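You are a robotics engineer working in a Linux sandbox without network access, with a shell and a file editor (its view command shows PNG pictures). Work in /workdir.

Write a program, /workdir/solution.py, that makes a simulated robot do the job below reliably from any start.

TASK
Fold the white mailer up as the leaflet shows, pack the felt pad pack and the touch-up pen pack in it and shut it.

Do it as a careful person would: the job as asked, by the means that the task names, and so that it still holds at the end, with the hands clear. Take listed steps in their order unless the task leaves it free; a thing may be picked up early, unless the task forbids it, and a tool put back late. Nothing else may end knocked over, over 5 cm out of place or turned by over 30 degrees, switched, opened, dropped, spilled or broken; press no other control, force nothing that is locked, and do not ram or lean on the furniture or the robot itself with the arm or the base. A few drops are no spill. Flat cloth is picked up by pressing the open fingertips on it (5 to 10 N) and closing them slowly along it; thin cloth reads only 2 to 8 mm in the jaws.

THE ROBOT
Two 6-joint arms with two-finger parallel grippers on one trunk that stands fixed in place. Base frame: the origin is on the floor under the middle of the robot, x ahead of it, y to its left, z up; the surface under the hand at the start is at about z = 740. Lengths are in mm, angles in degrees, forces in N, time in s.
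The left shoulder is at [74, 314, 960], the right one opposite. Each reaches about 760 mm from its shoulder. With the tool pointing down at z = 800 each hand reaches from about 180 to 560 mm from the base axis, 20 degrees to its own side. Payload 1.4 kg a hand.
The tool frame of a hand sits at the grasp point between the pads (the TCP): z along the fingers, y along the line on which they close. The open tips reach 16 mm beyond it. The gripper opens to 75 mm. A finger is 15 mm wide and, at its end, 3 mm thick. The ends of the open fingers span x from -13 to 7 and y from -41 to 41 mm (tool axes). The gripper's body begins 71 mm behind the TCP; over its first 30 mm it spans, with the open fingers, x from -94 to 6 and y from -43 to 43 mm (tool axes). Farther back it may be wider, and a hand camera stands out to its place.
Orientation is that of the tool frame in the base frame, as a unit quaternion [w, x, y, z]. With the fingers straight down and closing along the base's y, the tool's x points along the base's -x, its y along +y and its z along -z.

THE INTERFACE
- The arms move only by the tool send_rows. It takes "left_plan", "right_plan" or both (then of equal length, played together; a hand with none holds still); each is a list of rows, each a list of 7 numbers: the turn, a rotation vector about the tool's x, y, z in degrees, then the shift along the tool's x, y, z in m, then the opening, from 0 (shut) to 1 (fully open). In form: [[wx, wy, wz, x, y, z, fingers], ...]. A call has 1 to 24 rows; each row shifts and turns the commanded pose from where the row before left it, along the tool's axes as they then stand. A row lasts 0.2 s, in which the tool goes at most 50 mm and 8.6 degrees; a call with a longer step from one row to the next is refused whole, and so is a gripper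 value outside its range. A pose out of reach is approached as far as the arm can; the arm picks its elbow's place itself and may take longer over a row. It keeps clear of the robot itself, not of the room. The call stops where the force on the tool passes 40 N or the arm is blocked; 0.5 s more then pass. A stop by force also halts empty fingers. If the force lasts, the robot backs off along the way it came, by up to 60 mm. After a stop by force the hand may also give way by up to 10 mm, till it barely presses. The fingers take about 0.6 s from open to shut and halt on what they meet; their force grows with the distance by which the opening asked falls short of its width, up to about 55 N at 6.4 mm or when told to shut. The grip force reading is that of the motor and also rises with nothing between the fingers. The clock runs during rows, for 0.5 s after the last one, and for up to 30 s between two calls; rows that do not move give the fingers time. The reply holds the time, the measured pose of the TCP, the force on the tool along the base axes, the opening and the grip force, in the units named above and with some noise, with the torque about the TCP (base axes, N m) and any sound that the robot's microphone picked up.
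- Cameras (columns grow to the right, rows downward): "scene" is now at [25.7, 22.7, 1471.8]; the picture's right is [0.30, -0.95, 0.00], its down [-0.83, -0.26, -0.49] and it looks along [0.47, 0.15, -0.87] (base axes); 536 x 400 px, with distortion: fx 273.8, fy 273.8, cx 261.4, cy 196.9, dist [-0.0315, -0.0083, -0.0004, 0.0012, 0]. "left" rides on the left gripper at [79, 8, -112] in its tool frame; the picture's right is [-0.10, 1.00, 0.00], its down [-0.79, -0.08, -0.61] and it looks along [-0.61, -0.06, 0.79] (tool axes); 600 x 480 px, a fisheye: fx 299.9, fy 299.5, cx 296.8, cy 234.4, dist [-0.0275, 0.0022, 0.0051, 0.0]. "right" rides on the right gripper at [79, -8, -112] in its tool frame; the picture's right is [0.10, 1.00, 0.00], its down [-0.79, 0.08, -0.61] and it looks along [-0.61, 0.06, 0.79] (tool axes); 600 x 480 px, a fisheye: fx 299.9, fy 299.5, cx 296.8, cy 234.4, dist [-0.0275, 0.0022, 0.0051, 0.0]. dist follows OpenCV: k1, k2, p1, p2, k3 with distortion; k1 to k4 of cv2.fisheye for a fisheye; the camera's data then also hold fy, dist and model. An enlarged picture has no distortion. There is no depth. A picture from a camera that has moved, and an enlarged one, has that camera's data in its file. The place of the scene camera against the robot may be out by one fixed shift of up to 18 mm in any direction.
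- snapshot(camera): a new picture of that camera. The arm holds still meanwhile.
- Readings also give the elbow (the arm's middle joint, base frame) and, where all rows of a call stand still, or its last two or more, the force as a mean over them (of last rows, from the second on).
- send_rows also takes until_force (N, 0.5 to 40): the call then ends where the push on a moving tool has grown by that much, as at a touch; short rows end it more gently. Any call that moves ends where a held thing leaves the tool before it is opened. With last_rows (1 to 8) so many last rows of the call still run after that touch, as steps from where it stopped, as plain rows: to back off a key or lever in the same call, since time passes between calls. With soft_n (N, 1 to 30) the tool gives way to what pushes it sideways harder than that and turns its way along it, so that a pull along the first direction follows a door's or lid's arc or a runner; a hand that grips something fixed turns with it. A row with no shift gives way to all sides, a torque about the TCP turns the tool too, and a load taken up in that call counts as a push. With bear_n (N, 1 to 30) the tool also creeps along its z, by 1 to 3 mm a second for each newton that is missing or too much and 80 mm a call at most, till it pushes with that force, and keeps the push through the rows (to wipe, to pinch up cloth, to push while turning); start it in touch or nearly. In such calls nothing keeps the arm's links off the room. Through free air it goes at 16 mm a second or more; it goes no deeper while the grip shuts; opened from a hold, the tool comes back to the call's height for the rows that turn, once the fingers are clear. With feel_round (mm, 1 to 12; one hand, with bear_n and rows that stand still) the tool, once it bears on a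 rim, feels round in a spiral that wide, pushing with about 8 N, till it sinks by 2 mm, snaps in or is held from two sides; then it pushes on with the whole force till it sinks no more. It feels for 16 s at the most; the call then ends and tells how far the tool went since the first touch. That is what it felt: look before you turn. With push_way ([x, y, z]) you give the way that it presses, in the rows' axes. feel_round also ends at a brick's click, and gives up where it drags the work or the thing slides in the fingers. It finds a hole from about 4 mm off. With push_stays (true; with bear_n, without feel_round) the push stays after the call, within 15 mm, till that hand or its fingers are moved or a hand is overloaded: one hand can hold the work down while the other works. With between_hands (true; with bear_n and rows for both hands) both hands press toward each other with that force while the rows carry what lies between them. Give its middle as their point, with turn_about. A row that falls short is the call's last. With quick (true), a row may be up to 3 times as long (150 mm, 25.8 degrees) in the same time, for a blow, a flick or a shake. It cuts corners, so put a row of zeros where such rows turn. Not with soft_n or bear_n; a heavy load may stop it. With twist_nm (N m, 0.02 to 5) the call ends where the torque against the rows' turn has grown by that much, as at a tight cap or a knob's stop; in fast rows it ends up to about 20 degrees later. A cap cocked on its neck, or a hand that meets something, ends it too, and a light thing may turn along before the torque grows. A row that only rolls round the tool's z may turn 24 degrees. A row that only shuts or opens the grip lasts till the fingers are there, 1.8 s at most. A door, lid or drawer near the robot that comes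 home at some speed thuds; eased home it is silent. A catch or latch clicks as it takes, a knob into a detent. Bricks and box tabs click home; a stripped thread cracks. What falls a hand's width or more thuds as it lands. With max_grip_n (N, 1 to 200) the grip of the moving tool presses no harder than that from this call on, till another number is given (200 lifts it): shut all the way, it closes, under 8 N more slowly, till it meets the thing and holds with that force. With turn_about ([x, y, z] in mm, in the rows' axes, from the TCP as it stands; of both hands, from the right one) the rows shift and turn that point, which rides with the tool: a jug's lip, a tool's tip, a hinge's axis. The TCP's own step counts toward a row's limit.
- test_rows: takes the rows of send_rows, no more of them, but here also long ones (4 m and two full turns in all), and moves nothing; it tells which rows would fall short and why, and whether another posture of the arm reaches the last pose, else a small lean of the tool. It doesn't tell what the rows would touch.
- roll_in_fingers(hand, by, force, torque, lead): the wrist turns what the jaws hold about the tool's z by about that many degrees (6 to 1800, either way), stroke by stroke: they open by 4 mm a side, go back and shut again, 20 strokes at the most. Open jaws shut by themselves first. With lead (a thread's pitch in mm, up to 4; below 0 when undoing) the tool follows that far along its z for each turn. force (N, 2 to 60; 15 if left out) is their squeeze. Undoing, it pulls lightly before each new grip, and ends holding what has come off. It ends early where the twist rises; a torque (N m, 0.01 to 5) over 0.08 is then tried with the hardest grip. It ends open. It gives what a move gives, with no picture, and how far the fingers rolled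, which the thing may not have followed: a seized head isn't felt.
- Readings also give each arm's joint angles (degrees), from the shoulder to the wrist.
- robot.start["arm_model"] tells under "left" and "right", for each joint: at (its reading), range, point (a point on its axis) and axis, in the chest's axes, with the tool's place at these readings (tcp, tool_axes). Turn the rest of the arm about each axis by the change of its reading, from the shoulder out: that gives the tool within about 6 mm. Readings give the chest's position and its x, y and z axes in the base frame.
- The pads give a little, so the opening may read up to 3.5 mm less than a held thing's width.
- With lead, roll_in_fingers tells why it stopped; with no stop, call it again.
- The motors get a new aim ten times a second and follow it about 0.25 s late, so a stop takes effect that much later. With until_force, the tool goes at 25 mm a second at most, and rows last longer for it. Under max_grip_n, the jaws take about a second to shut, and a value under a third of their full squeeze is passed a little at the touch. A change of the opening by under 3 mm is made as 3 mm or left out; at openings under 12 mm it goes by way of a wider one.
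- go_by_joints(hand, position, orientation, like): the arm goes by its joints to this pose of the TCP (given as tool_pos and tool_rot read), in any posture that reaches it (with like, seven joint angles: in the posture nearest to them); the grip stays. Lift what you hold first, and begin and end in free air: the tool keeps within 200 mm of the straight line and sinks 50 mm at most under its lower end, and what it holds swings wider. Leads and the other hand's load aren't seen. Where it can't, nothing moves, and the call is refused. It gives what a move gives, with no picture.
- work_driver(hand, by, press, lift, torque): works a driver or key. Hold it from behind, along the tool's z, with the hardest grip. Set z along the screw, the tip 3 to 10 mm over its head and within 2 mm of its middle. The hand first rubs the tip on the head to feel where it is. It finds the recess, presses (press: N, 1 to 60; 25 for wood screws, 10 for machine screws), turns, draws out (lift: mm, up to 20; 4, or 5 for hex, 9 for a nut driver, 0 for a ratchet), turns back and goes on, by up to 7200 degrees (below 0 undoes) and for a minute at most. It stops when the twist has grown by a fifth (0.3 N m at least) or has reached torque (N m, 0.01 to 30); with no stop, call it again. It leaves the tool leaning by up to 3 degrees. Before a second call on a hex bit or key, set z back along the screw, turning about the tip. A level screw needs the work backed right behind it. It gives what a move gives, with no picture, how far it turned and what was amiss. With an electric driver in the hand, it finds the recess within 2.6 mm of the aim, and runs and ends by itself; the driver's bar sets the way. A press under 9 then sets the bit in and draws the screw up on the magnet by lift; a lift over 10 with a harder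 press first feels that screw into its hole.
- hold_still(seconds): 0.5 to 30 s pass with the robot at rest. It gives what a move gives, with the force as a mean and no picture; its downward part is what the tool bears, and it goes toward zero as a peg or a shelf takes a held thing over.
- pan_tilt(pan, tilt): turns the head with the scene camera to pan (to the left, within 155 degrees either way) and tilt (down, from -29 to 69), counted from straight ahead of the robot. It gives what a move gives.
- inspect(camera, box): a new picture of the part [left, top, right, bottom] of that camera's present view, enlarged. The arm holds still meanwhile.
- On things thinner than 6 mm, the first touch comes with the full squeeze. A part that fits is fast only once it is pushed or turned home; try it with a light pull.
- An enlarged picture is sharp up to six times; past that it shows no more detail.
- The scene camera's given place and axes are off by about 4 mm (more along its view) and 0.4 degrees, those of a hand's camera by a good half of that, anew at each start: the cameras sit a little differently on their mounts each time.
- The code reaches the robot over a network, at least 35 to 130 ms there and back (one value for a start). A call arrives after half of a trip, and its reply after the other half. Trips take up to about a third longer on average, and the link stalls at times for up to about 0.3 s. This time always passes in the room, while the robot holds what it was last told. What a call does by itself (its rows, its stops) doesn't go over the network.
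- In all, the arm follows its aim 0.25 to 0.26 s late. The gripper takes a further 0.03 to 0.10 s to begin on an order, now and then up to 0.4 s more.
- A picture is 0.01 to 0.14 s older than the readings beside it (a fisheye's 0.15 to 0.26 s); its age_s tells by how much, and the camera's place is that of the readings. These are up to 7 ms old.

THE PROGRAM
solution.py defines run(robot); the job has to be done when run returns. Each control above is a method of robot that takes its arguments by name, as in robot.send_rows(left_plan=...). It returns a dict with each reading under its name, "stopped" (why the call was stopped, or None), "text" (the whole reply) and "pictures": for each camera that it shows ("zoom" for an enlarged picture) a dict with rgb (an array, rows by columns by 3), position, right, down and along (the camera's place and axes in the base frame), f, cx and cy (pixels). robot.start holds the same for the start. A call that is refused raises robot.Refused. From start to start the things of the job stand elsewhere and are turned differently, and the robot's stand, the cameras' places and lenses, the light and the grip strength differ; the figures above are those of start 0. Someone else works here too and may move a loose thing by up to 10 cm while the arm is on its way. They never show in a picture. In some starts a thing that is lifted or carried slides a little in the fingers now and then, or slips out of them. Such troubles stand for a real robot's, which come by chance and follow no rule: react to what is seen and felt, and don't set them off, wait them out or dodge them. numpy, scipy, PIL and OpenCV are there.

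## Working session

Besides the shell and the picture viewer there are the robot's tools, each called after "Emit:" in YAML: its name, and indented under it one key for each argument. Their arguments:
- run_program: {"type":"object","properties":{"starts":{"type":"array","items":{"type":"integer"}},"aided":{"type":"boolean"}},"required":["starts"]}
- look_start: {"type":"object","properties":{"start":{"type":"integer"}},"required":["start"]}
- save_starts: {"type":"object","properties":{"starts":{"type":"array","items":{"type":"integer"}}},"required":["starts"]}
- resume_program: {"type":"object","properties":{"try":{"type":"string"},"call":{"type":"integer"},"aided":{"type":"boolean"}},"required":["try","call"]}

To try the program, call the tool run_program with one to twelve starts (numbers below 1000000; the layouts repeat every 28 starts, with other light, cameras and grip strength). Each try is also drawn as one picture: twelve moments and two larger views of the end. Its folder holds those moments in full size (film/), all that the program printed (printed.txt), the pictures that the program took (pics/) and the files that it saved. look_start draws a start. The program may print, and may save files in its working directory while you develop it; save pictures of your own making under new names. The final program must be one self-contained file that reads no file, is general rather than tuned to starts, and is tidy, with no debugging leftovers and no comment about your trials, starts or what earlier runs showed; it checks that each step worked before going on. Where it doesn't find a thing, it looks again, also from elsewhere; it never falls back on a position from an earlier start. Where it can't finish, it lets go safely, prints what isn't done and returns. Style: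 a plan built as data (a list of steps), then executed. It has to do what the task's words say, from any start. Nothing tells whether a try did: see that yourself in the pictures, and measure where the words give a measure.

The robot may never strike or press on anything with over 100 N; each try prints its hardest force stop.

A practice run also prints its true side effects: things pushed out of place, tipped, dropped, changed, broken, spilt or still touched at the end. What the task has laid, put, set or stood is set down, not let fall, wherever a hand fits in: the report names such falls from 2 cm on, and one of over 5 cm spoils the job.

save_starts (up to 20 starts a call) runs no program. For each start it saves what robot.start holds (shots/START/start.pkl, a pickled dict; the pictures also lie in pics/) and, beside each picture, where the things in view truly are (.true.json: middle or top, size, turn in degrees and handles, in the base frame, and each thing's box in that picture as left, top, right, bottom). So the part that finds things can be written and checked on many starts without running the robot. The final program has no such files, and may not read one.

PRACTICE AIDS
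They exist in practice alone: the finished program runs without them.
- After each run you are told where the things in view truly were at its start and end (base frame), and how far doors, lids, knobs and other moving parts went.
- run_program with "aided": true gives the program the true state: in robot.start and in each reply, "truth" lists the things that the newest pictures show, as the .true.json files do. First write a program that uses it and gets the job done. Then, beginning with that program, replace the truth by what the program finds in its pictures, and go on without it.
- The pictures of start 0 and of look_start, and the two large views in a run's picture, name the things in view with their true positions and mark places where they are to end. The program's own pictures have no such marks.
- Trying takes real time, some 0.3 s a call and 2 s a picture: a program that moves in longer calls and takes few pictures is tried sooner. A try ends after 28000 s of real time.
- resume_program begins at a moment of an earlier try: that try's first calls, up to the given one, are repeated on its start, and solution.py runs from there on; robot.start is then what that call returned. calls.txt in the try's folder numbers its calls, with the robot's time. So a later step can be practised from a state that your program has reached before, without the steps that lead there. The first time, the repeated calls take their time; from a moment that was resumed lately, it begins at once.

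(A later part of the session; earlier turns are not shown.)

```bash
cd /workdir/dev; cat ops.py
```

```text
# Where the fingertips set a pack down: x, y, how far from its middle they hold it, and their lean away from the lid.
BERTHS = {'felt pad pack': (17, 43, 20, 16), 'pen pack': (-14, 20, 24, 7)}
LOCKED = {'outer': 90, 'top': 81, 'inner': 98, 'front ear': 90, 'back ear': 90}
BACK_CREASE = np.array([51.5, 0, 0])
# Where the fingertips hold the card down: x, y, their azimuth, dip and roll, and their opening.
HOLDS = {'back wall': (103, -10, (-88, 46, 0), 0), 'rear of floor': (22, 52, (-88, 46, 0), 0),
         'flap': (0, 165, (-90, 46, 0), 70), 'tray': (-5, 24, (-62, 54, 0), 0)}
# At these angles of an ear: the azimuth, dip and roll that keep the hand off the wing and the walls.
EAR_TURNS = {'front': ([-30, 30, 90, 150, 176], [-60, -70, -80, -100, -108], [48, 48, 48, 42, 40], [0] * 5),
             'back': ([-35, 60, 90, 120, 176], [-42, -70, -70, -70, -52], [32, 32, 32, 28, 24], [-92] * 5)}


def swung(panel, deg, point):
    """Where a point of the flat blank gets to when this panel's crease is folded."""
    return at(hinge(*PANELS[panel][1:3], deg), point)


class Job(Bench):
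    """Poses and forces are written for the left hand, in the mailer's frame; the right hand mirrors them."""

    def __init__(self, robot):
        super().__init__(robot)
        self.holds, self.tries = {self.left: None, self.right: None}, 0
        self.folds, self.loose, self.locked, self.packed = dict.fromkeys(PANELS, 0.), {}, set(), set()

    def slack(self):
        """The creases that may give a little while others are worked on."""
        folds = self.folds
        walls = [wall for wall in ('front', 'back') if folds[wall] > 20 and len(self.locked) < 2]
        sides = [f'{side} {wall} ear' for side in HANDS for wall in walls] + ['left wing', 'right wing'] * bool(folds['back'] > 60)
        return walls + [name for name in sides if folds[name] < 60] + ['lid', 'tuck'] * bool(folds['tuck'] > 30 or 'lid' in self.holds.values())

    def look(self, **loose):
        """See where the mailer lies and how far its creases are folded."""
        self.box, self.folds = self.eyes.mailer(self.box, self.folds, self.slack(), loose or self.loose)
        self.locked = {side for side in self.locked if self.folds[side + ' outer'] > 82}
        for side in self.locked:
            self.folds.update({f'{side} {name}': angle for name, angle in LOCKED.items()})
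        if len(self.locked) == 2:
            self.folds.update(front=89.5, back=89.5)

    def way(self, arm, point, R, spot=END, push=(0, 0, 0), grip=None, **expect):
        """The waypoint at which this spot of the hand lies at this point."""
        M = MIRROR if arm.side < 0 else np.eye(4)
        T = self.box @ M @ pose(point - R @ spot, R) @ M
        return T, grip, list((self.box @ M)[:3, :3] @ push), {k.replace('_', ' ').replace('my', arm.name): v for k, v in expect.items()}

    def sweep(self, arm, way, start, end, force, most, stride=18):
        """Push a panel round its crease, never far ahead of it, and the harder the more the fingertip lags."""
        angles = np.arange(start - 10, end + 20, 2.)
        tips = np.array([at(way(a)[0], END) for a in angles])
        reached, tired = start, 0
        while reached < end - 3 and tired < 3:
            aim = min(reached + stride, end + 4)
            self.go(arm, (way(aim)[0], way(aim - 10, force=force)[2], way(aim)[3]), speed=7, rest=1)
            before, reached = reached, angles[np.linalg.norm(tips - at(arm.now, END), axis=1).argmin()]
            tired += force >= most and reached < before + 4
            force = np.clip(force + np.clip(.13 * (aim - reached), -1, 2), 1, most)
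        return reached

    def stand_by(self, arm):
        return self.way(arm, [-60, 230, 130], tool(-60, 55))

    def leave(self, arm, opening=None, rise=12):
        """Let go, draw the hand back along its fingers and take it to the side of the mailer."""
        self.go(arm, [0, 0, 0], opening, speed=14)
        T = raised(arm.goal, rise)
        _, y, z = at(inv(self.box) @ T, END)
        back = np.clip(min((105 - z) / -T[2, 2], 240 - y * arm.side), 0, 130)
        self.go(arm, T, T @ pose([0, 0, -back]), speed=14)
        self.go(arm, self.stand_by(arm), speed=25)
        self.rig.anchor(arm)
        self.holds[arm] = None

    def press(self, arm, name):
        """Hold the card down with the shut fingers, and see where it then lies."""
        other = self.other(arm)
        for each in (arm, other) if name == 'tray' else (arm,):
            if self.holds[each]:
                self.leave(each)
        x, y, angles, opening = HOLDS[name]
        R = tool(*angles)
        T, _, push, _ = self.way(arm, [x, y, CARD / 2], R, lowest(R, opening), (0, 0, -24))
        self.holds[arm] = name
        self.go(arm, (raised(T, 25) @ pose([0, 0, -100]), opening), raised(T, 25))
        self.go(arm, T, push, speed=8, rest=1)
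        self.log('held')
        if name != 'back wall':
            self.folds['floor'] = 0
        if self.holds[other]:
            self.leave(other)
        self.look()

    def hold(self, arm, name):
        """Hold the mailer down. If it has been pushed off its place, draw it back under the fingertips."""
        if self.holds[arm] != name:
            self.press(arm, name)
        for _ in range(3):
            off = gap(self.box, self.place)[0]
            if name == 'flap' or np.linalg.norm(off) < 14:
                return
            push = list(arm.push)
            self.go(arm, [0, 0, -8], (pose(off) @ arm.goal, list(2.5 * unit(off) - 8 * Z)), speed=5, rest=2)
            moved = (at(arm.now, END) - at(arm.goal, END)) * (X + Y)
            self.go(arm, (pose(moved) @ arm.goal, [0, 0, -8]), push, rest=1)
            self.box = pose(off + moved) @ self.box
            self.log('drawn')
            self.look()

    def tilt_floor(self, arm):
        """Push the front edge toward the back crease till it rises: the floor stays a little tilted."""
        lean = rot(Y, -6 - 2 * self.tries) @ tool(-90, 62)
        spot = lowest(lean, OPENING)

        def edge(a, radius, force, **expect):
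            tilt = hinge(BACK_CREASE, Y, a)
            return self.way(arm, at(tilt, [51.5 - radius, 45, -1.4]), lean, spot, tilt[:3, :3] @ [force, 0, min(1, a / 10)],
                            tilt=expect.get('tilt', a))
        self.go(arm, self.way(arm, [-120, 45, 70], lean, spot, grip=OPENING), self.way(arm, [-119, 45, 9], lean, spot), rest=2)
        self.sight(arm)
        self.press(self.other(arm), 'back wall')
        self.go(arm, self.way(arm, [-113, 45, -1.4], lean, spot), [0, 0, -7], speed=4, rest=1)
        self.go(arm, self.way(arm, [-109, 45, -1.4], lean, spot, (12, 0, -7)), speed=1, rest=1)
        self.log('pushed', arm)
        for a in (0, 1, 2, 4):
            self.go(arm, edge(a, 160.5, 8.5), speed=7, rest=1)
        self.log('edge', arm)
        self.go(arm, *[edge(a, 160.5, 8.5) for a in (6, 10, 16, 22, 27)], speed=7)
        self.log('V', True)
        self.go(arm, *[edge(a, 160.5, 6) for a in (20, 12)], edge(9, 172, 0, tilt=5), speed=7)
        self.log('off', True)

    def front_way(self, arm, a, r=46, force=0., lean=None, opening=40, **expect):
        lean = np.interp(a, [95, 125], [25, 5]) if lean is None else lean
        return self.way(arm, swung('front', a, [-51.5 - r, 62, -1.5]), rot(Y, -lean) @ tool(-90, 62),
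                        (6, -opening / 2, TIP), rot(Y, a) @ [0, 0, force], opening, **expect)

    def raise_front(self, arm):
        """Tilt the floor about the back crease, pinch the front wall and keep it up while the floor goes down."""
        def ramp(a, radius, opening=56, z=0, **expect):
            return self.way(arm, at(hinge(BACK_CREASE, Y, a), [51.5 - radius, 55, z - 1.5]), rot(Y, -30) @ tool(-90, 62),
                            (6, -opening / 2, TIP), grip=opening, **expect)

        def pinch(a, tilt=0., force=0., **expect):
            crease = at(hinge(BACK_CREASE, Y, tilt), [-51.5, 55, 0])
            return self.way(arm, crease + rot(Y, a) @ [-36, 0, 0], rot(Y, a - 90) @ tool(-90, 62), (6, 0, TIP),
                            (0, 0, -force), 0, tilt=tilt, front=a - tilt, **expect)
        self.travel({each: self.stand_by(each)[0] for each in self.holds})
        if self.folds['back'] + self.folds['floor'] < 8:
            self.tilt_floor(arm)
        else:
            self.press(self.other(arm), 'back wall')
            self.go(arm, ramp(7, 190, z=90))
        self.go(arm, ramp(7, 176), ramp(2, 170), ramp(2.2, 154, tilt=6), speed=6)
        self.log('in')
        self.go(arm, *[ramp(a, *along(a, [5, 30, 58], [151, 148, 139], [56, 44, 16]), tilt=a + (60 - a) / 10)
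                       for a in (*range(5, 54, 8), 58)], speed=8, rest=2)
        self.go(arm, pinch(59, 59), speed=4, rest=4)
        self.log('pinch', True)
        self.go(arm, *[pinch(a, a) for a in (70, 80, 88)], speed=8, rest=10)
        self.log('V', True)
        self.go(arm, *[pinch(max(a, 60), a) for a in (75, 60, 48)], speed=9)
        self.leave(self.other(arm))
        self.go(arm, *[pinch(60, tilt, 2, back=41) for tilt in range(40, -1, -10)], speed=9, rest=1)
        self.go(arm, *[pinch(a, 0, 3) for a in (70, 80, 90, 100, 106)], speed=6, rest=1)
        self.log('up', True)
        self.press(self.other(arm), 'rear of floor')
        self.go(arm, self.front_way(arm, 100, 40, lean=-10, opening=20), *[self.front_way(arm, a, front=max(a, 56)) for a in range(90, 39, -10)], speed=8)
        self.leave(arm)

    def push_front(self, arm, hold, end):
        """Card springs back, so a wall is first laid almost onto the floor and kept there a while."""
        self.hold(self.other(arm), hold)
        start = self.folds['front'] - 14
        self.go(arm, self.front_way(arm, start + 15, 125), self.front_way(arm, start, 80), self.front_way(arm, start))
        self.go(arm, *[self.front_way(arm, a, force=np.interp(a, [start, 100, 136, 152], [0, 3, 3.5, 7]), front=max(a, start + 14))
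                       for a in np.linspace(start, end, 12)], speed=6, rest=3)
        self.log('front', True)
        self.rig.call('hold_still', seconds=30 if end > 140 else 1 + 10 * self.tries)
        self.log('front')
        self.go(arm, *[self.front_way(arm, a, front=max(a, 85)) for a in np.linspace(end, 60, 10)], speed=8)
        self.leave(arm)

    def push_back(self, hold, end):
        """The same for the back wall, with the left hand's fingers laid behind the lid."""
        def peg(a, force=0., y=None, **expect):
            y = y or np.interp(a, [60, 90], [98, 68])
            r = np.interp(a, [60, 100, 140], [110, 105, 48])
            az, dip, below = along(a, [10, 90, 165], [-65, -93, -75], [24, 24, 35], [9 + (122 - min(y, 98)) * .8, 8, 8])
            return self.way(L, swung('back', a, [51.5 + r, y, -below]), tool(az + max(y - 98, 0) / 5, dip, -90), END, rot(Y, -a) @ [0, 0, force], 0, **expect)
        L = self.left
        self.hold(self.right, hold)
        start = max(self.folds['back'] - 14, 18)
        self.go(L, self.way(L, [30, 200, 110], tool(-75, 45, -45), grip=0), raised(peg(start + 20, y=185)[0], 10), peg(start, y=160))
        self.go(L, peg(start), speed=12)
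        self.log('under')
        self.go(L, *[peg(a, 1.5, back=np.clip(a, self.folds['back'], 151)) for a in np.linspace(start, end, 14)], speed=11, rest=2)
        self.log('back', True)
        if end > 140:
            self.go(L, peg(end, 6), rest=2)
        self.rig.call('hold_still', seconds=30 if end > 140 else 1 + 10 * self.tries)
        self.log('back')
        self.go(L, *[peg(a, back=max(a, 85)) for a in np.linspace(end, 62, 10)], speed=12)
        self.leave(L, rise=0)

    def spread_wing(self, arm):
        """A wing that leans in would catch the side flap, so pinch it and twist it back."""
        def wing(a, opening=0):
            point = at(self.frame('left wing', left_wing=a), [176, 117, 0])
            return self.way(arm, point, rot(Z, a) @ tool(-90, 66), grip=opening, my_wing=a)
        self.hold(self.other(arm), 'flap' if self.holds[self.other(arm)] == 'flap' else 'tray')
        start = self.folds[arm.name + ' wing']
        self.go(arm, (wing(start)[0] @ pose([0, 0, -65]), 44))
        self.go(arm, wing(start, 44), wing(start), speed=12, rest=2, max_grip_n=30)
        self.go(arm, *[wing(a) for a in np.linspace(start, -17 - 6 * self.tries, 5)], speed=5, rest=5)
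        self.log('spread', True)
        self.go(arm, wing(0), speed=5)
        self.leave(arm, 44)

    def fold_ear(self, arm, wall):
        """Lay an ear against the inside of its wall, from where it springs back to square."""
        name, end = f'{arm.name} {wall} ear', 1 if wall == 'back' else -1

        def ear(a, r=37., force=0., ear=None):
            point = swung(wall, self.folds[wall], swung(f'left {wall} ear', a, [end * 67.5, 89.5 + r, -7]))
            point[2] = 16
            R = tool(*along(a, *EAR_TURNS[wall]))
            return self.way(arm, point, R, END, rot(Z, end * a) @ [-end * force, 0, 0], 0, **{name: max(a - 4, start + 20) if ear is None else ear})
        self.hold(self.other(arm), 'tray')
        start = self.folds[name] - 20
        self.go(arm, (ear(start, 70)[0] @ pose([0, 0, -80]), 0))
        self.go(arm, ear(start, 70), ear(start), speed=10, rest=1)
        self.log('at')
        self.go(arm, *[ear(a, force=1.5 + self.tries) for a in np.linspace(start, 180, 11)], speed=8, rest=3)
        self.log('ear', True)
        self.rig.call('hold_still', seconds=1 + 10 * self.tries)
        self.go(arm, *[ear(a, ear=max(a - 4, 92)) for a in range(160, 59, -20)], speed=10)
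        self.log('off')
        self.leave(arm)

    def flap_way(self, arm, y, z, lean, opening=0, finger=0, force=(0, 0), x=-8, **expect):
        """finger: 1 for the outer fingertip, -1 for the inner one, 0 for the middle between them"""
        return self.way(arm, [x, y, z], rot(X, -lean) @ tool(0, 64), (6, finger * opening / 2, TIP), (0, *force), opening, **expect)

    def lift_flap(self, arm):
        """Push a side flap's edge toward its creases and carry it up, so that it stays off the table."""
        def edge(y, z, force=(0, 0), **expect):
            return self.flap_way(arm, y, z, 6 + 8 * (self.tries % 3), OPENING, 1, force, -25, **expect)

        def bent(a, force=9.5):
            _, y, z = rot(X, a) @ [0, 61, -1.4]
            return edge(152 + y, z, (rot(X, .85 * a) @ [0, -force, 0])[1:], my_top=a)
        self.hold(self.other(arm), 'tray')
        self.go(arm, self.flap_way(arm, 215, 120, 20), edge(228, 50))
        self.go(arm, edge(222, 10), rest=1)
        self.go(arm, edge(218, -1.4), edge(218, -1.4, (0, -6)), speed=4, rest=2)
        self.go(arm, edge(213, -1.4, (-10, -6)), speed=2, rest=3)
        self.log('touch', arm)
        self.go(arm, edge(213, -1.4, (-9.5, -1)), rest=2)
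        for a in (0, 2, 4, 8, 12):
            self.go(arm, bent(a), speed=5, rest=1)
        self.log('edge', arm)
        self.go(arm, *map(bent, (16, 22, 28, 36, 44, 52, 60, 68, 74)), speed=5, rest=1)
        self.log('lift', arm)
        self.go(arm, bent(60, 3), bent(48, 0), edge(225, 50, my_top=20), speed=6, rest=1)

    def roll_flap(self, arm):
        def peg(a, r, lean, force=0., **expect):
            _, y, z = swung('left outer', a, [0, 93 + r, 0])
            return self.flap_way(arm, y, z, lean, force=(rot(X, a) @ [0, 0, force])[1:], **expect)
        self.go(arm, self.flap_way(arm, 245, 45, 30), self.flap_way(arm, 228, 9, 58), self.flap_way(arm, 180, 7, 58, my_top=45), speed=12)
        self.log('under')
        self.go(arm, *[peg(a, 80, np.interp(a, [10, 100], [58, 45]), 1.5, my_outer=a - 8) for a in range(15, 96, 10)], speed=8, rest=1)
        self.log('up', True)
        self.go(arm, self.flap_way(arm, 72, 78, 28, force=(-2, -1), my_outer=90, my_top=50), self.flap_way(arm, 72, 78, 26, 46, -1, (-2, -1)), speed=5, rest=1)
        self.log('open')
        self.go(arm, self.flap_way(arm, 60, 70, 20, 52, -1, (-1.5, -2), my_top=75), self.flap_way(arm, 53, 59, 14, 52, -1, (0, -3), my_top=90), speed=5, rest=1)
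        self.log('over', True)
        self.go(arm, self.flap_way(arm, 53, 46, 10, 48, -1, (0, -3), my_inner=22), self.flap_way(arm, 58, 32, 6, 39, -1, (0, -2), my_inner=45),
                self.flap_way(arm, 68, 22, 3, 27, -1, (0, -1), my_inner=65), speed=4, rest=1)
        self.log('down', True)
        self.go(arm, self.flap_way(arm, 86, 22, 0, 0, my_inner=90), rest=2, max_grip_n=25)
        self.log('pinch')
        for lean, pull in ((12, 4), (18, 6), (24, 8), (24, 10)):
            self.go(arm, self.flap_way(arm, 88, 25, lean, 0, force=(0, pull)), rest=2)
            self.log('rock')
            self.go(arm, self.flap_way(arm, 89, 24, 0, 0, force=(0, pull)), rest=3)
            self.log('pull')
            if arm.width < 12:
                break
        self.rig.heard.clear()
        for force in (16, 24, 30):
            self.go(arm, self.flap_way(arm, 88, 22, 0, 0, force=(0, -force)), rest=3)
            self.log('push')
            if 'click' in self.rig.heard:
                self.locked.add(arm.name)
                break
        self.go(arm, [0, 0, 0])
        self.go(arm, self.flap_way(arm, 89, 20, 0, 30), self.flap_way(arm, 89, 85, 0, 30), speed=10, rest=1)
        self.leave(arm)

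    def withdraw(self):
        """Take both hands off the mailer and out of the head camera's view."""
        for arm in self.holds:
            if self.holds[arm]:
                self.leave(arm)
        self.clear_view()

    def pack_in(self, name, arm):
        """Set a pack on the floor of the tray, clear of where the wings and the tuck will come down."""
        (x, y, offset, lean), width = BERTHS[name], PACKS[name][1]

        def over(x, y, z, lean=lean, opening=0):
            return self.way(arm, [x, y, z], rot(Y, -lean) @ tool(-90, 70), (0, -opening / 2, TIP))[0]

        def ways(pack):
            for grasp in grasps(pack, 70, offset):
                for extra in (0, -360 * arm.side):
                    yield carried(grasp, beside[:3, 3] * (X + Y) + grasp[:3, 3] * Z, gap(grasp, beside)[1][2] + extra, 9)
        beside = over(-15, 215, 22, 0)
        self.withdraw()
        way = self.take(arm, name, ways)
        self.carry(arm, name, *[raised(T, 18) for T in way])
        self.carry(arm, name, over(-15, 215, 86, 4), over(-12, y + 10, 86, 6), over(x / 2 - 8, y, 58, lean / 2 + 3), over(x - 3, y, 38))
        self.log('in')
        self.carry(arm, name, over(x - 2, y, 26), over(x, y, 16), speed=4)
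        self.log('set', True)
        self.go(arm, width + 7, rest=3)
        if name == 'felt pad pack':
            # The pack has tipped flat, so the front fingertip can slide it to the back wall and make room for the other.
            self.go(arm, *[(over(x, y - offset, 12, 19, opening), opening) for x, opening in ((-9, 50), (6, 38), (1, 38))], speed=5)
            self.log('shove', True)
        self.go(arm, over(x - lean / 4, y, 42), speed=8, max_grip_n=200)
        self.go(arm, over(-12, y, 70, 8), over(-15, y + 40, 100, 6), over(-30, 215, 120, 0), speed=10)
        self.look()
        self.see_packs()

    def see_packs(self):
        """Note which packs lie in the tray."""
        view = self.eyes.zoom(at(self.box, CUBE * [150, 230, 120]))
        outlines = {name: spot_packed(view, self.box, name) for name in PACKS}
        self.packed = {name: outline for name, outline in outlines.items() if outline is not None}
        self.log(' '.join(f'{name[:3]} {P.min(0)}..{P.max(0)}' for name, P in self.packed.items()))

    def frame(self, panel, **folds):
        return panel_poses(np.eye(4), {**self.folds, **{k.replace('_', ' '): v for k, v in folds.items()}})[panel]

    def flap_height(self, side):
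        return at(self.frame(side + ' inner'), [0, 213 if side == 'left' else -213, 0])[2]

    def is_shut(self):
        """Whether the lid lies level, with the tuck inside the front wall."""
        return self.folds['lid'] >= 86 and at(self.frame('tuck'), [240, 0, 0])[0] > -54

    def hold_wall(self, arm):
        def wall(y, z, opening, force=0.):
            return self.way(arm, [-51.5, y, z], tool(-90, 31), (6, 0, TIP), (0, 0, -force), opening)
        if self.holds[self.other(arm)]:
            self.let_go(self.other(arm))
            self.look()
        if self.holds[arm] != 'front wall':
            self.holds[arm] = 'front wall'
            self.go(arm, wall(150, 120, 24), wall(90, 85, 24), wall(52, 46, 24), speed=14)
            self.go(arm, wall(52, 46, 0), wall(52, 46, 0, 3), rest=3, max_grip_n=40)
            self.log('hold')
            self.look()

    def hold_lid(self, arm):
        def lid(y, u, opening, force=0., az=-90, dip=26):
            F = self.frame('lid')
            return self.way(arm, at(F, [109.5 + u, y, 0]), F[:3, :3] @ rot(Y, 90) @ tool(az, dip), (6, 0, TIP), (0, 0, -force), opening)
        if self.holds[arm] != 'lid':
            self.travel({each: self.way(each, [-20, 200, 150], tool(-80, 45))[0] for each in self.holds})
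            self.holds[arm] = 'lid'
            self.go(arm, self.way(arm, [-10, 175, 125], tool(-80, 38)), lid(150, 56, 50, az=-83, dip=32), lid(110, 40, 50, az=-86, dip=29),
                    lid(64, 22, 44), speed=16)
            self.go(arm, lid(64, 22, 0), lid(64, 22, 0, 4), rest=3, max_grip_n=45)
            self.log('hold')
            self.look()

    def let_go(self, arm):
        """Open the fingers that pinch the lid or the front wall, and draw them back."""
        lid, self.holds[arm] = self.holds[arm] == 'lid', None
        self.go(arm, [0, 0, 0], 44 if lid else 24, speed=14)
        self.go(arm, nudge(arm.goal @ pose([0, 0, -85 if lid else -70]), [0, 0, 0, 0, 0, 6 * arm.side * lid]), speed=14)

    def fold_tuck(self, arm):
        self.hold_lid(self.other(arm))

        def tuck(a, s=None, force=0., y=15, tuck=None):
            s = s or np.interp(a, [90, 150], [45, 39])
            F = self.frame('tuck', tuck=a)
            R = tool(*along(a, [-20, 40, 90, 160], [-78, -80, -80, -68], [34, 38, 48, 50]))
            return self.way(arm, at(F, [208.4 + s, y, -6]), R, END, F[:3, 2] * force, 0, tuck=max(a - 6, 0) if tuck is None else tuck)
        start = self.folds['tuck'] - 8
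        self.go(arm, self.way(arm, [20, 150, 195], tool(-76, 34), grip=0), tuck(start - 18, y=95), tuck(start - 18))
        self.go(arm, tuck(start, force=1), speed=7)
        self.sweep(arm, tuck, start, 165, 4, 10)
        self.log('tuck', True)
        if self.tries:
            self.rig.call('hold_still', seconds=10 * self.tries)
        self.go(arm, *[tuck(a, tuck=max(a - 6, 80)) for a in range(140, 59, -20)], tuck(50, 60, tuck=80), speed=10)

    def fold_wing(self, arm):
        def wing(a, d=36, force=0., wing=None):
            F = self.frame('left wing', left_wing=a)
            R = tool(*along(a, [0, 170], [-76, -45], [28, 24], [0, 40]))
            return self.way(arm, at(F, [109.5 + 40, 81 + d, -7]), R, END, F[:3, 2] * force, 0, my_wing=max(a - 8, 0) if wing is None else wing)
        (self.hold_lid if arm is self.right else self.hold_wall)(self.other(arm))
        start = self.folds[arm.name + ' wing'] - 22
        self.go(arm, self.way(arm, [15, 175, 145], tool(-76, 38), grip=0), wing(start, 75), wing(start))
        self.sweep(arm, wing, start, 178, 2, 7, 26)
        self.rig.call('hold_still', seconds=min(30, 5 + 15 * self.tries))
        self.log('wing')
        self.go(arm, *[wing(a, force=1, wing=a - 8) for a in range(160, 99, -20)], wing(80, wing=90), speed=6)
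        self.log('back')
        self.go(arm, wing(60, wing=90), wing(60, 80, wing=90), speed=8)

    def recover(self):
        """After a mishap, take both hands off whatever they touch."""
        for arm in self.holds:
            if np.linalg.norm(at(arm.now, END) - self.box[:3, 3]) < 270:
                self.leave(arm, 30 if arm.grip < arm.width - 1.5 else None)
            self.holds[arm] = None
        if self.calibrations > 1:
            self.look()

    def wedge(self, arm, lid, tuck, slack, force, lift=0.):
        """The front fingertip on the tuck, and the rear finger behind the corner between tuck and lid."""
        s, lean = along(lid, [0, 17, 30, 70], [40, 40, 38, 22], [6, 22, 25, 25])
        F = self.frame('lid', lid=lid)
        front, R = at(self.frame('tuck', lid=lid, tuck=tuck), [208.4 + s, 20, -1.5]), rot(Y, -lean)
        to_corner = (at(F, [209.9, 20, -1.5]) - front) @ R[:, 0]
        to_lid = (at(inv(F), front)[2] + 1.5) / -(F[:3, 2] @ R[:, 0])
        opening = min(max(to_corner, to_lid) + slack, OPENING)
        return self.way(arm, front + lift * R[:, 2], R @ tool(-90, np.interp(tuck, [60, 100], [48, 56])), (6, -opening / 2, TIP),
                        (0, 0, -force), opening, lid=lid, tuck=tuck)

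    def tuck_in(self, arm):
        """Bring the lid down with its corner wedged between the fingers, which keeps the tuck bent till it is inside."""
        holder = self.other(arm)
        if self.folds['lid'] < 15:
            self.hold_wall(holder)
        lid, tuck = self.folds['lid'], self.folds['tuck']
        self.go(arm, self.way(arm, [-10, 140, 175], tool(-80, 42)), self.way(arm, [25 - lid, 110, 190], tool(-90, 42), grip=52))
        self.go(arm, self.wedge(arm, lid, tuck - 10, 12, 0, 14), rest=1)
        self.go(arm, *[self.wedge(arm, lid, a, *along(a, [85, 115], [12, 2], [1, 2])) for a in np.linspace(tuck - 10, 115, 5)], speed=5, rest=1)
        self.log('wedge')
        aim = lid
        for _ in range(7):
            aims = np.linspace(aim, min(aim + 22, 73), 4)[1:]
            self.go(arm, *[self.wedge(arm, a, 115, 1, 2.5) for a in aims], speed=6, rest=1)
            self.log('lid %d' % aims[-1])
            if self.holds[holder] and aims[-1] > 15:
                self.let_go(holder)
            self.look(lid=range(int(lid) - 12, int(aims[-1]) + 14, 3), tuck=range(95, 141, 9))
            lid = self.folds['lid']
            aim = min(aims[-1], lid + 4)
            if lid > 62:
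                return
            if np.linalg.norm(gap(self.box, self.place)[0]) > 60:
                break
        raise Trouble('the lid does not follow the fingers')

    def shut_lid(self, arm):
        """Press the lid home with the rear fingertip, which stays where it lay in the wedge."""
        def top(lid, force, lean=5., lift=0.):
            point = at(self.frame('lid', lid=lid), [109.5 + u, 20, -1.5]) + lift * Z
            return self.way(arm, point, rot(Y, -lean) @ tool(-90, 58), (6, 30, TIP), (0, 0, -force), 60, lid=lid, tuck=200 - lid * 1.22)
        lid, u = self.folds['lid'], 72
        if lid < 64:
            self.tuck_in(arm)
            lid = self.folds['lid']
            tip = at(inv(self.box @ self.frame('lid')) @ arm.now, [6, arm.side * arm.width / 2, TIP])
            u = np.clip(tip[0] - 109.5, 55, 80)
        else:
            self.go(arm, self.way(arm, [-30, 120, 140], tool(-85, 50), grip=60), top(lid, 0, lift=25))
        self.go(arm, top(lid + 3, 3, 15), speed=4, rest=2)
        self.log('open u=%d' % u)
        self.look(lid=range(55, 93, 3), tuck=range(70, 121, 10))
        tip = at(inv(self.box @ self.frame('lid')) @ arm.now, [6, arm.side * arm.width / 2, TIP])
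        u = np.clip(tip[0] - 109.5, 50, 85)
        self.go(arm, top(max(lid, 82), 3, 10), top(90, 4), speed=4, rest=2)
        self.log('down', True)
        self.go(arm, top(90, min(26 + 4 * self.tries, 36)), rest=4)
        self.log('press')
        self.go(arm, top(90, 0), top(90, 0, lift=12), speed=4)
        self.log('ease')
        for each in (arm, self.other(arm)):
            self.leave(each)
```

```bash
cd /workdir/dev; cat main.py push.py
```

```text
# ---------------------------------------------------------------- the plan
# loose: the angles at which the creases that a step works on may stand after it. done: the check of its result.
Step = collections.namedtuple('Step', 'title action arguments done loose', defaults=[{}])
TRIES = 6


def fold(title, action, arguments, crease, least, span):
    return Step(title, action, arguments, lambda job: job.folds[crease] >= least, {crease: range(*span, 3)})


def park(name, hand):
    return Step(f'lay the {name} aside', Job.park, (name, hand), lambda job: job.parked(name))


def pack(name, hand):
    return Step(f'pack the {name}', Job.pack_in, (name, hand), lambda job: name in job.packed)


def spread(side):
    return Step(f'bend the {side} wing back', Job.spread_wing, (side,), lambda job: job.folds[side + ' wing'] < 6,
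                {side + ' wing': range(-30, 40, 3)})


def side_wall(side):
    outer, top, inner = (f'{side} {name}' for name in ('outer', 'top', 'inner'))
    return [Step(f'lift the {side} flap', Job.lift_flap, (side,), lambda job: job.flap_height(side) > 14,
                 {top: range(0, 50, 6), inner: range(0, 40, 8), outer: range(0, 20, 6)}),
            Step(f'roll the {side} flap over', Job.roll_flap, (side,), lambda job: side in job.locked,
                 {outer: range(0, 91, 9), top: range(0, 91, 16), inner: range(0, 101, 20)})]


PLAN = [
    Step('find the mailer', Job.survey, (), lambda job: job.place is not None),
    Step('calibrate the arms', Job.calibrate, (), lambda job: job.calibrations > 0),
    park('felt pad pack', 'right'),
    park('pen pack', 'left'),
    Step('slide the mailer between the hands', Job.slide_blank, (), Job.in_place),
    Step('calibrate the arms there', Job.calibrate, (), lambda job: job.calibrations > 1),
    Step('raise the front wall', Job.raise_front, ('right',), lambda job: job.folds['front'] >= 30,
         {'front': range(0, 120, 5), 'back': range(0, 50, 10), 'floor': range(0, 45, 10)}),
    fold('fold the front wall up', Job.push_front, ('right', 'rear of floor', 152), 'front', 78, (20, 120)),
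    fold('fold the back wall up', Job.push_back, ('flap', 158), 'back', 78, (10, 110)),
    *map(spread, HANDS),
    *[fold(f'fold the {side} {wall} ear in', Job.fold_ear, (side, wall), f'{side} {wall} ear', 86, (-30, 120))
      for side in HANDS for wall in ('front', 'back')],
    fold('square the front wall', Job.push_front, ('right', 'tray', 96), 'front', 83, (55, 110)),
    fold('square the back wall', Job.push_back, ('flap', 100), 'back', 84, (55, 110)),
    *side_wall('right'),
    *side_wall('left'),
    pack('felt pad pack', 'right'),
    pack('pen pack', 'left'),
    fold('fold the tuck in', Job.fold_tuck, ('right',), 'tuck', 68, (-10, 120)),
    fold('fold the right wing in', Job.fold_wing, ('right',), 'right wing', 83, (-20, 120)),
    fold('fold the left wing in', Job.fold_wing, ('left',), 'left wing', 83, (-20, 120)),
    Step('shut the lid', Job.shut_lid, ('left',), Job.is_shut, {'lid': range(-4, 95, 4), 'tuck': range(45, 111, 8)}),
]


def carry_out(job, step):
    """Do a step, and again if need be, till its result is seen. Tells whether it was."""
    job.loose = step.loose
    for job.tries in range(TRIES):
        if step.done(job):
            return True
        job.log('== %s try %d' % (step.title, job.tries))
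        try:
            step.action(job, *[job.rig.arms.get(word, word) for word in step.arguments])
            if step.loose:
                job.look()
        except (Trouble, job.rig.robot.Refused) as trouble:
            print(f'{step.title}: {trouble}')
            job.log('trouble %s' % trouble)
            with contextlib.suppress(Trouble, job.rig.robot.Refused):
                job.recover()
    return step.done(job)


def run(robot):
    job = Job(robot)
    for k, step in enumerate(PLAN):
        if not carry_out(job, step):
            print('Not done:', '; '.join(later.title for later in PLAN[k:]))
            break
    else:
        print('The mailer is folded, packed and shut.')
    with contextlib.suppress(Trouble, robot.Refused):
        job.recover()
        job.clear_view()


# ---------------------------------------------------------------- pushing the flat blank about
HAND = np.array([(x, y, z) for y in (-1, 1) for x, y, z in ((0, 41 * y, 16), (-30, 62 * y, -56), (-94, 50 * y, -60),
                                                            (105, 22 * y, -112), (-44, 30 * y, -195))])
# Places on the cut edges with room for a fingertip, and the way in which it pushes there.
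RIMS = np.array([[(x, s * y), (u, s * v)] for s in (1, -1) for x, y, u, v in (
    (47.5, 185, -1, 0), (-47.5, 185, 1, 0), (30, 213, 0, -1), (-25, 213, 0, -1), (-77, 136.6, 0, -1),
    (77, 136.6, 0, -1), (-109.4, 72, 1, 0), (-109.4, 30, 1, 0), (169, 130.3, 0, -1), (193, 106, -.94, -.33),
    (144, 124, .55, -.83), (228, 77, 0, -1), (259.8, 35, -1, 0))]) @ np.eye(2, 3)
HUB, GYRATION = np.array([38., 0, 0]), 130.  # the middle of the blank's weight, and how far that spreads


def tips_at(point, R, spot=END):
    return pose(point - R @ spot, R)


def raised(T, height):
    return pose([0, 0, height]) @ T


def off_leaflet(leaflet, points):
    """The least distance of these points from the leaflet, which leans back from its near left corner."""
    x, y, z = np.moveaxis(np.asarray(points), -1, 0)
    ahead, beside = leaflet[0] + .5 * (z - TABLE) - x, y - leaflet[1]
    return np.where((ahead > 0) & (beside > 0), np.hypot(ahead, beside), np.maximum(ahead, beside)).min(-1)


def twist_between(A, B):
    """The slide (mm) and turn (mm at the radius of gyration) of the blank's hub from pose A to pose B."""
    T = inv(A @ pose(HUB)) @ B @ pose(HUB)
    return np.array([*T[:2, 3], np.radians(heading(T)) * GYRATION])


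def push_misfits(twist):
    """For each two places on the edge, how far pushes there fall short of moving the blank this way."""
    cones = [[(*f[:2], np.cross(point - HUB, f)[2] / GYRATION) for f in push + np.cross([[0, 0, -.5], [0, 0, .5]], push)]
             for point, push in RIMS]
    misfit = np.ones((len(RIMS),) * 2)
    for i, j in itertools.combinations(range(len(RIMS)), 2):
        line = unit(RIMS[j, 0] - RIMS[i, 0])
        if min(line @ RIMS[i, 1], -line @ RIMS[j, 1]) < .65:  # else the two fingers would jam the card
            misfit[i, j] = misfit[j, i] = nnls(np.r_[np.array(cones[i] + cones[j]).T, .06 * np.eye(4)],
                                               np.r_[unit(twist), 0, 0, 0, 0])[1]
    return misfit


class Pusher:
    """Plans strokes in which a flat-lying fingertip of each hand pushes the blank by its edges."""
    STEP, STEPS = 8., 20

    def __init__(self, arms, edge, leaflet, packs):
        self.arms, self.edge, self.leaflet, self.packs = arms, edge, leaflet, packs
        twists = [unit(t) * self.STEP for t in itertools.product((-1, 0, 1), (-1, 0, 1), (-2, -1, 0, 1, 2))
                  if any(t) and (any(t[:2]) or abs(t[2]) < 2)]
        self.routes = np.array([self.route(twist, self.STEPS) for twist in twists])
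        self.misfits = np.array([push_misfits(twist) for twist in twists])
        self.turns = {arm: [tool(-azimuth * arm.side, 38, -90 * arm.side) for azimuth in (40, 60, 80, 100)] for arm in arms}
        self.charts = {arm: [self.chart(arm, R) for R in self.turns[arm]] for arm in arms}

    def route(self, twist, n):
        """The blank's poses, from the one that it has, after each of n steps by this twist."""
        step = pose(HUB) @ on_table(*twist[:2], np.degrees(twist[2] / GYRATION), 0) @ pose(-HUB)
        return np.array([np.linalg.matrix_power(step, min(k, n)) for k in range(self.STEPS + 1)])

    def chart(self, arm, R):
        """Where on the table, in cells of 5 mm, the fingertip can lie in this orientation."""
        tips = np.stack(np.broadcast_arrays(*np.ogrid[0:900:5, -600:600:5], TABLE), -1)
        hand = tips[..., None, :] + (HAND - END) @ R.T
        x, y, _ = np.moveaxis(tips + R @ [-44, 0, -182] - arm.points[0], -1, 0)
        reach, swing = np.hypot(x, y), arm.side * wrap(np.degrees(np.arctan2(R[1, 2], R[0, 2]) - np.arctan2(y, x)))
        return ((reach > 250) & (reach < np.interp(swing, [-120, -60, -20], [455, 530, 555])) & (swing > -120) & (swing < 25)
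                & (tips[..., 0] > self.edge + 8) & (hand[..., 0].min(-1) > 168) & (off_leaflet(self.leaflet, hand) > 20))

    def room(self, blanks):
        """How far the blank in these poses is from the leaflet, the packs, the robot and the table's edge."""
        outline = np.einsum('...ij,nj->...ni', blanks[..., :3, :3], EDGE_POINT[::6]) + blanks[..., None, :3, 3]
        packs = [(np.abs(at(inv(T), outline)[..., :2]) - PACKS[name][:2] / 2).max(-1).min(-1) for name, T in self.packs.items()]
        return np.min([off_leaflet(self.leaflet, outline), *packs, outline[..., 0].min(-1) - 110,
                       (blanks @ [*HUB, 1])[..., 0] - self.edge - 60], axis=0)

    def tips(self, routes, R):
        """Where the fingertip is when it touches each place on the edge, led by where it is first set down."""
        points, ways = (np.einsum('...ij,nj->...ni', routes[..., :3, :3], RIMS[:, k]) for k in (0, 1))
        ahead = ways @ unit(R[:, 2] * (X + Y))
        tips = points + routes[..., None, :3, 3] + Z - ways * (6 * np.abs(ways @ R[:, 0]) + .5 * ahead)[..., None]
        return np.concatenate([(tips - 12 * ways)[:, :1], tips], 1), np.concatenate([ahead[:, :1], ahead], 1) > -.2

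    def strokes(self, blank, goal, enough):
        """For each way to move the blank: its poses, how well it is pushed, and each hand's orientation and places."""
        routes, misfits, twist = blank @ self.routes, self.misfits, twist_between(blank, goal)
        n = int(np.linalg.norm(twist) / self.STEP) + 1
        if n <= self.STEPS and abs(twist[2]) < GYRATION:
            twist = np.r_[(rot(Z, -np.degrees(twist[2] / GYRATION) * (n - 1) / n / 2) @ (twist * (X + Y)))[:2], twist[2]]
            routes, misfits = np.r_[routes, [blank @ self.route(twist / n, n)]], np.r_[misfits, [push_misfits(twist)]]
        hands, m = [], np.arange(len(routes))[:, None]
        for arm in self.arms:
            tips, free = map(np.array, zip(*(self.tips(routes, R) for R in self.turns[arm])))
            cells = np.clip(((tips[..., :2] + [0, 600]) / 5).round().astype(int), 0, [179, 239])
            free &= [chart[cell[..., 0], cell[..., 1]] for chart, cell in zip(self.charts[arm], cells)]
            turn_ = free.cumprod(2).sum(2).argmax(0)
            pick = turn_, m, slice(None), np.arange(len(RIMS))
            hands.append((turn_, tips[pick], free[pick]))
        (_, left, left_free), (_, right, right_free) = hands
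        free = left_free[:, :, None] & right_free[:, None] & (left[:, :, None, :, 1] > right[:, None, :, :, 1] + 50)
        free[..., 1:] &= (self.room(routes) > enough)[:, None, None]
        steps = (np.logical_and.accumulate(free, -1).sum(-1) - 2) * (misfits < .25)
        for k, score in enumerate(steps * (1 - misfits) ** 3):
            pair = np.unravel_index(score.argmax(), score.shape)
            if steps[k][pair] > 0:
                yield routes[k, :steps[k][pair] + 1], misfits[k][pair], {
                    arm: (self.turns[arm][turn_[k, i]], tips[k, i]) for arm, (turn_, tips, _), i in zip(self.arms, hands, pair)}

    def plan(self, blank, goal):
        """Each hand's poses for the first of the fewest strokes that lead the blank to the goal."""
        def left_over(T):
            return np.linalg.norm(twist_between(T, goal))
        enough = min(25, self.room(blank) - 2, self.room(goal) - 2)
        queue, seen, best = [(0, 0, 0, blank, None)], set(), (np.inf, None)
        count = itertools.count(1)
        while queue and len(seen) < 150 and best[0] > 3:
            _, _, cost, T, first = heapq.heappop(queue)
            cell = tuple(np.round(twist_between(goal, T) / 20))
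            if first:
                best = min(best, (left_over(T), first), key=lambda option: option[0])
            if cell in seen or best[0] <= 3:
                continue
            seen.add(cell)
            for route, misfit, hands in self.strokes(T, goal, enough):
                for n in {len(route) - 1, 1 + int(np.argmin([left_over(end) for end in route[1:]]))}:
                    stroke = first or {arm: [tips_at(tip, R) for tip in tips[:n + 2]] for arm, (R, tips) in hands.items()}
                    spent, rest = cost + 1 + 3 * misfit + n / 40, left_over(route[n])
                    heapq.heappush(queue, (spent + (rest > 3) + rest / 40, next(count), spent, route[n], stroke))
        if best[1] is None:
            raise Trouble('the mailer lies out of reach')
        return best[1]
```

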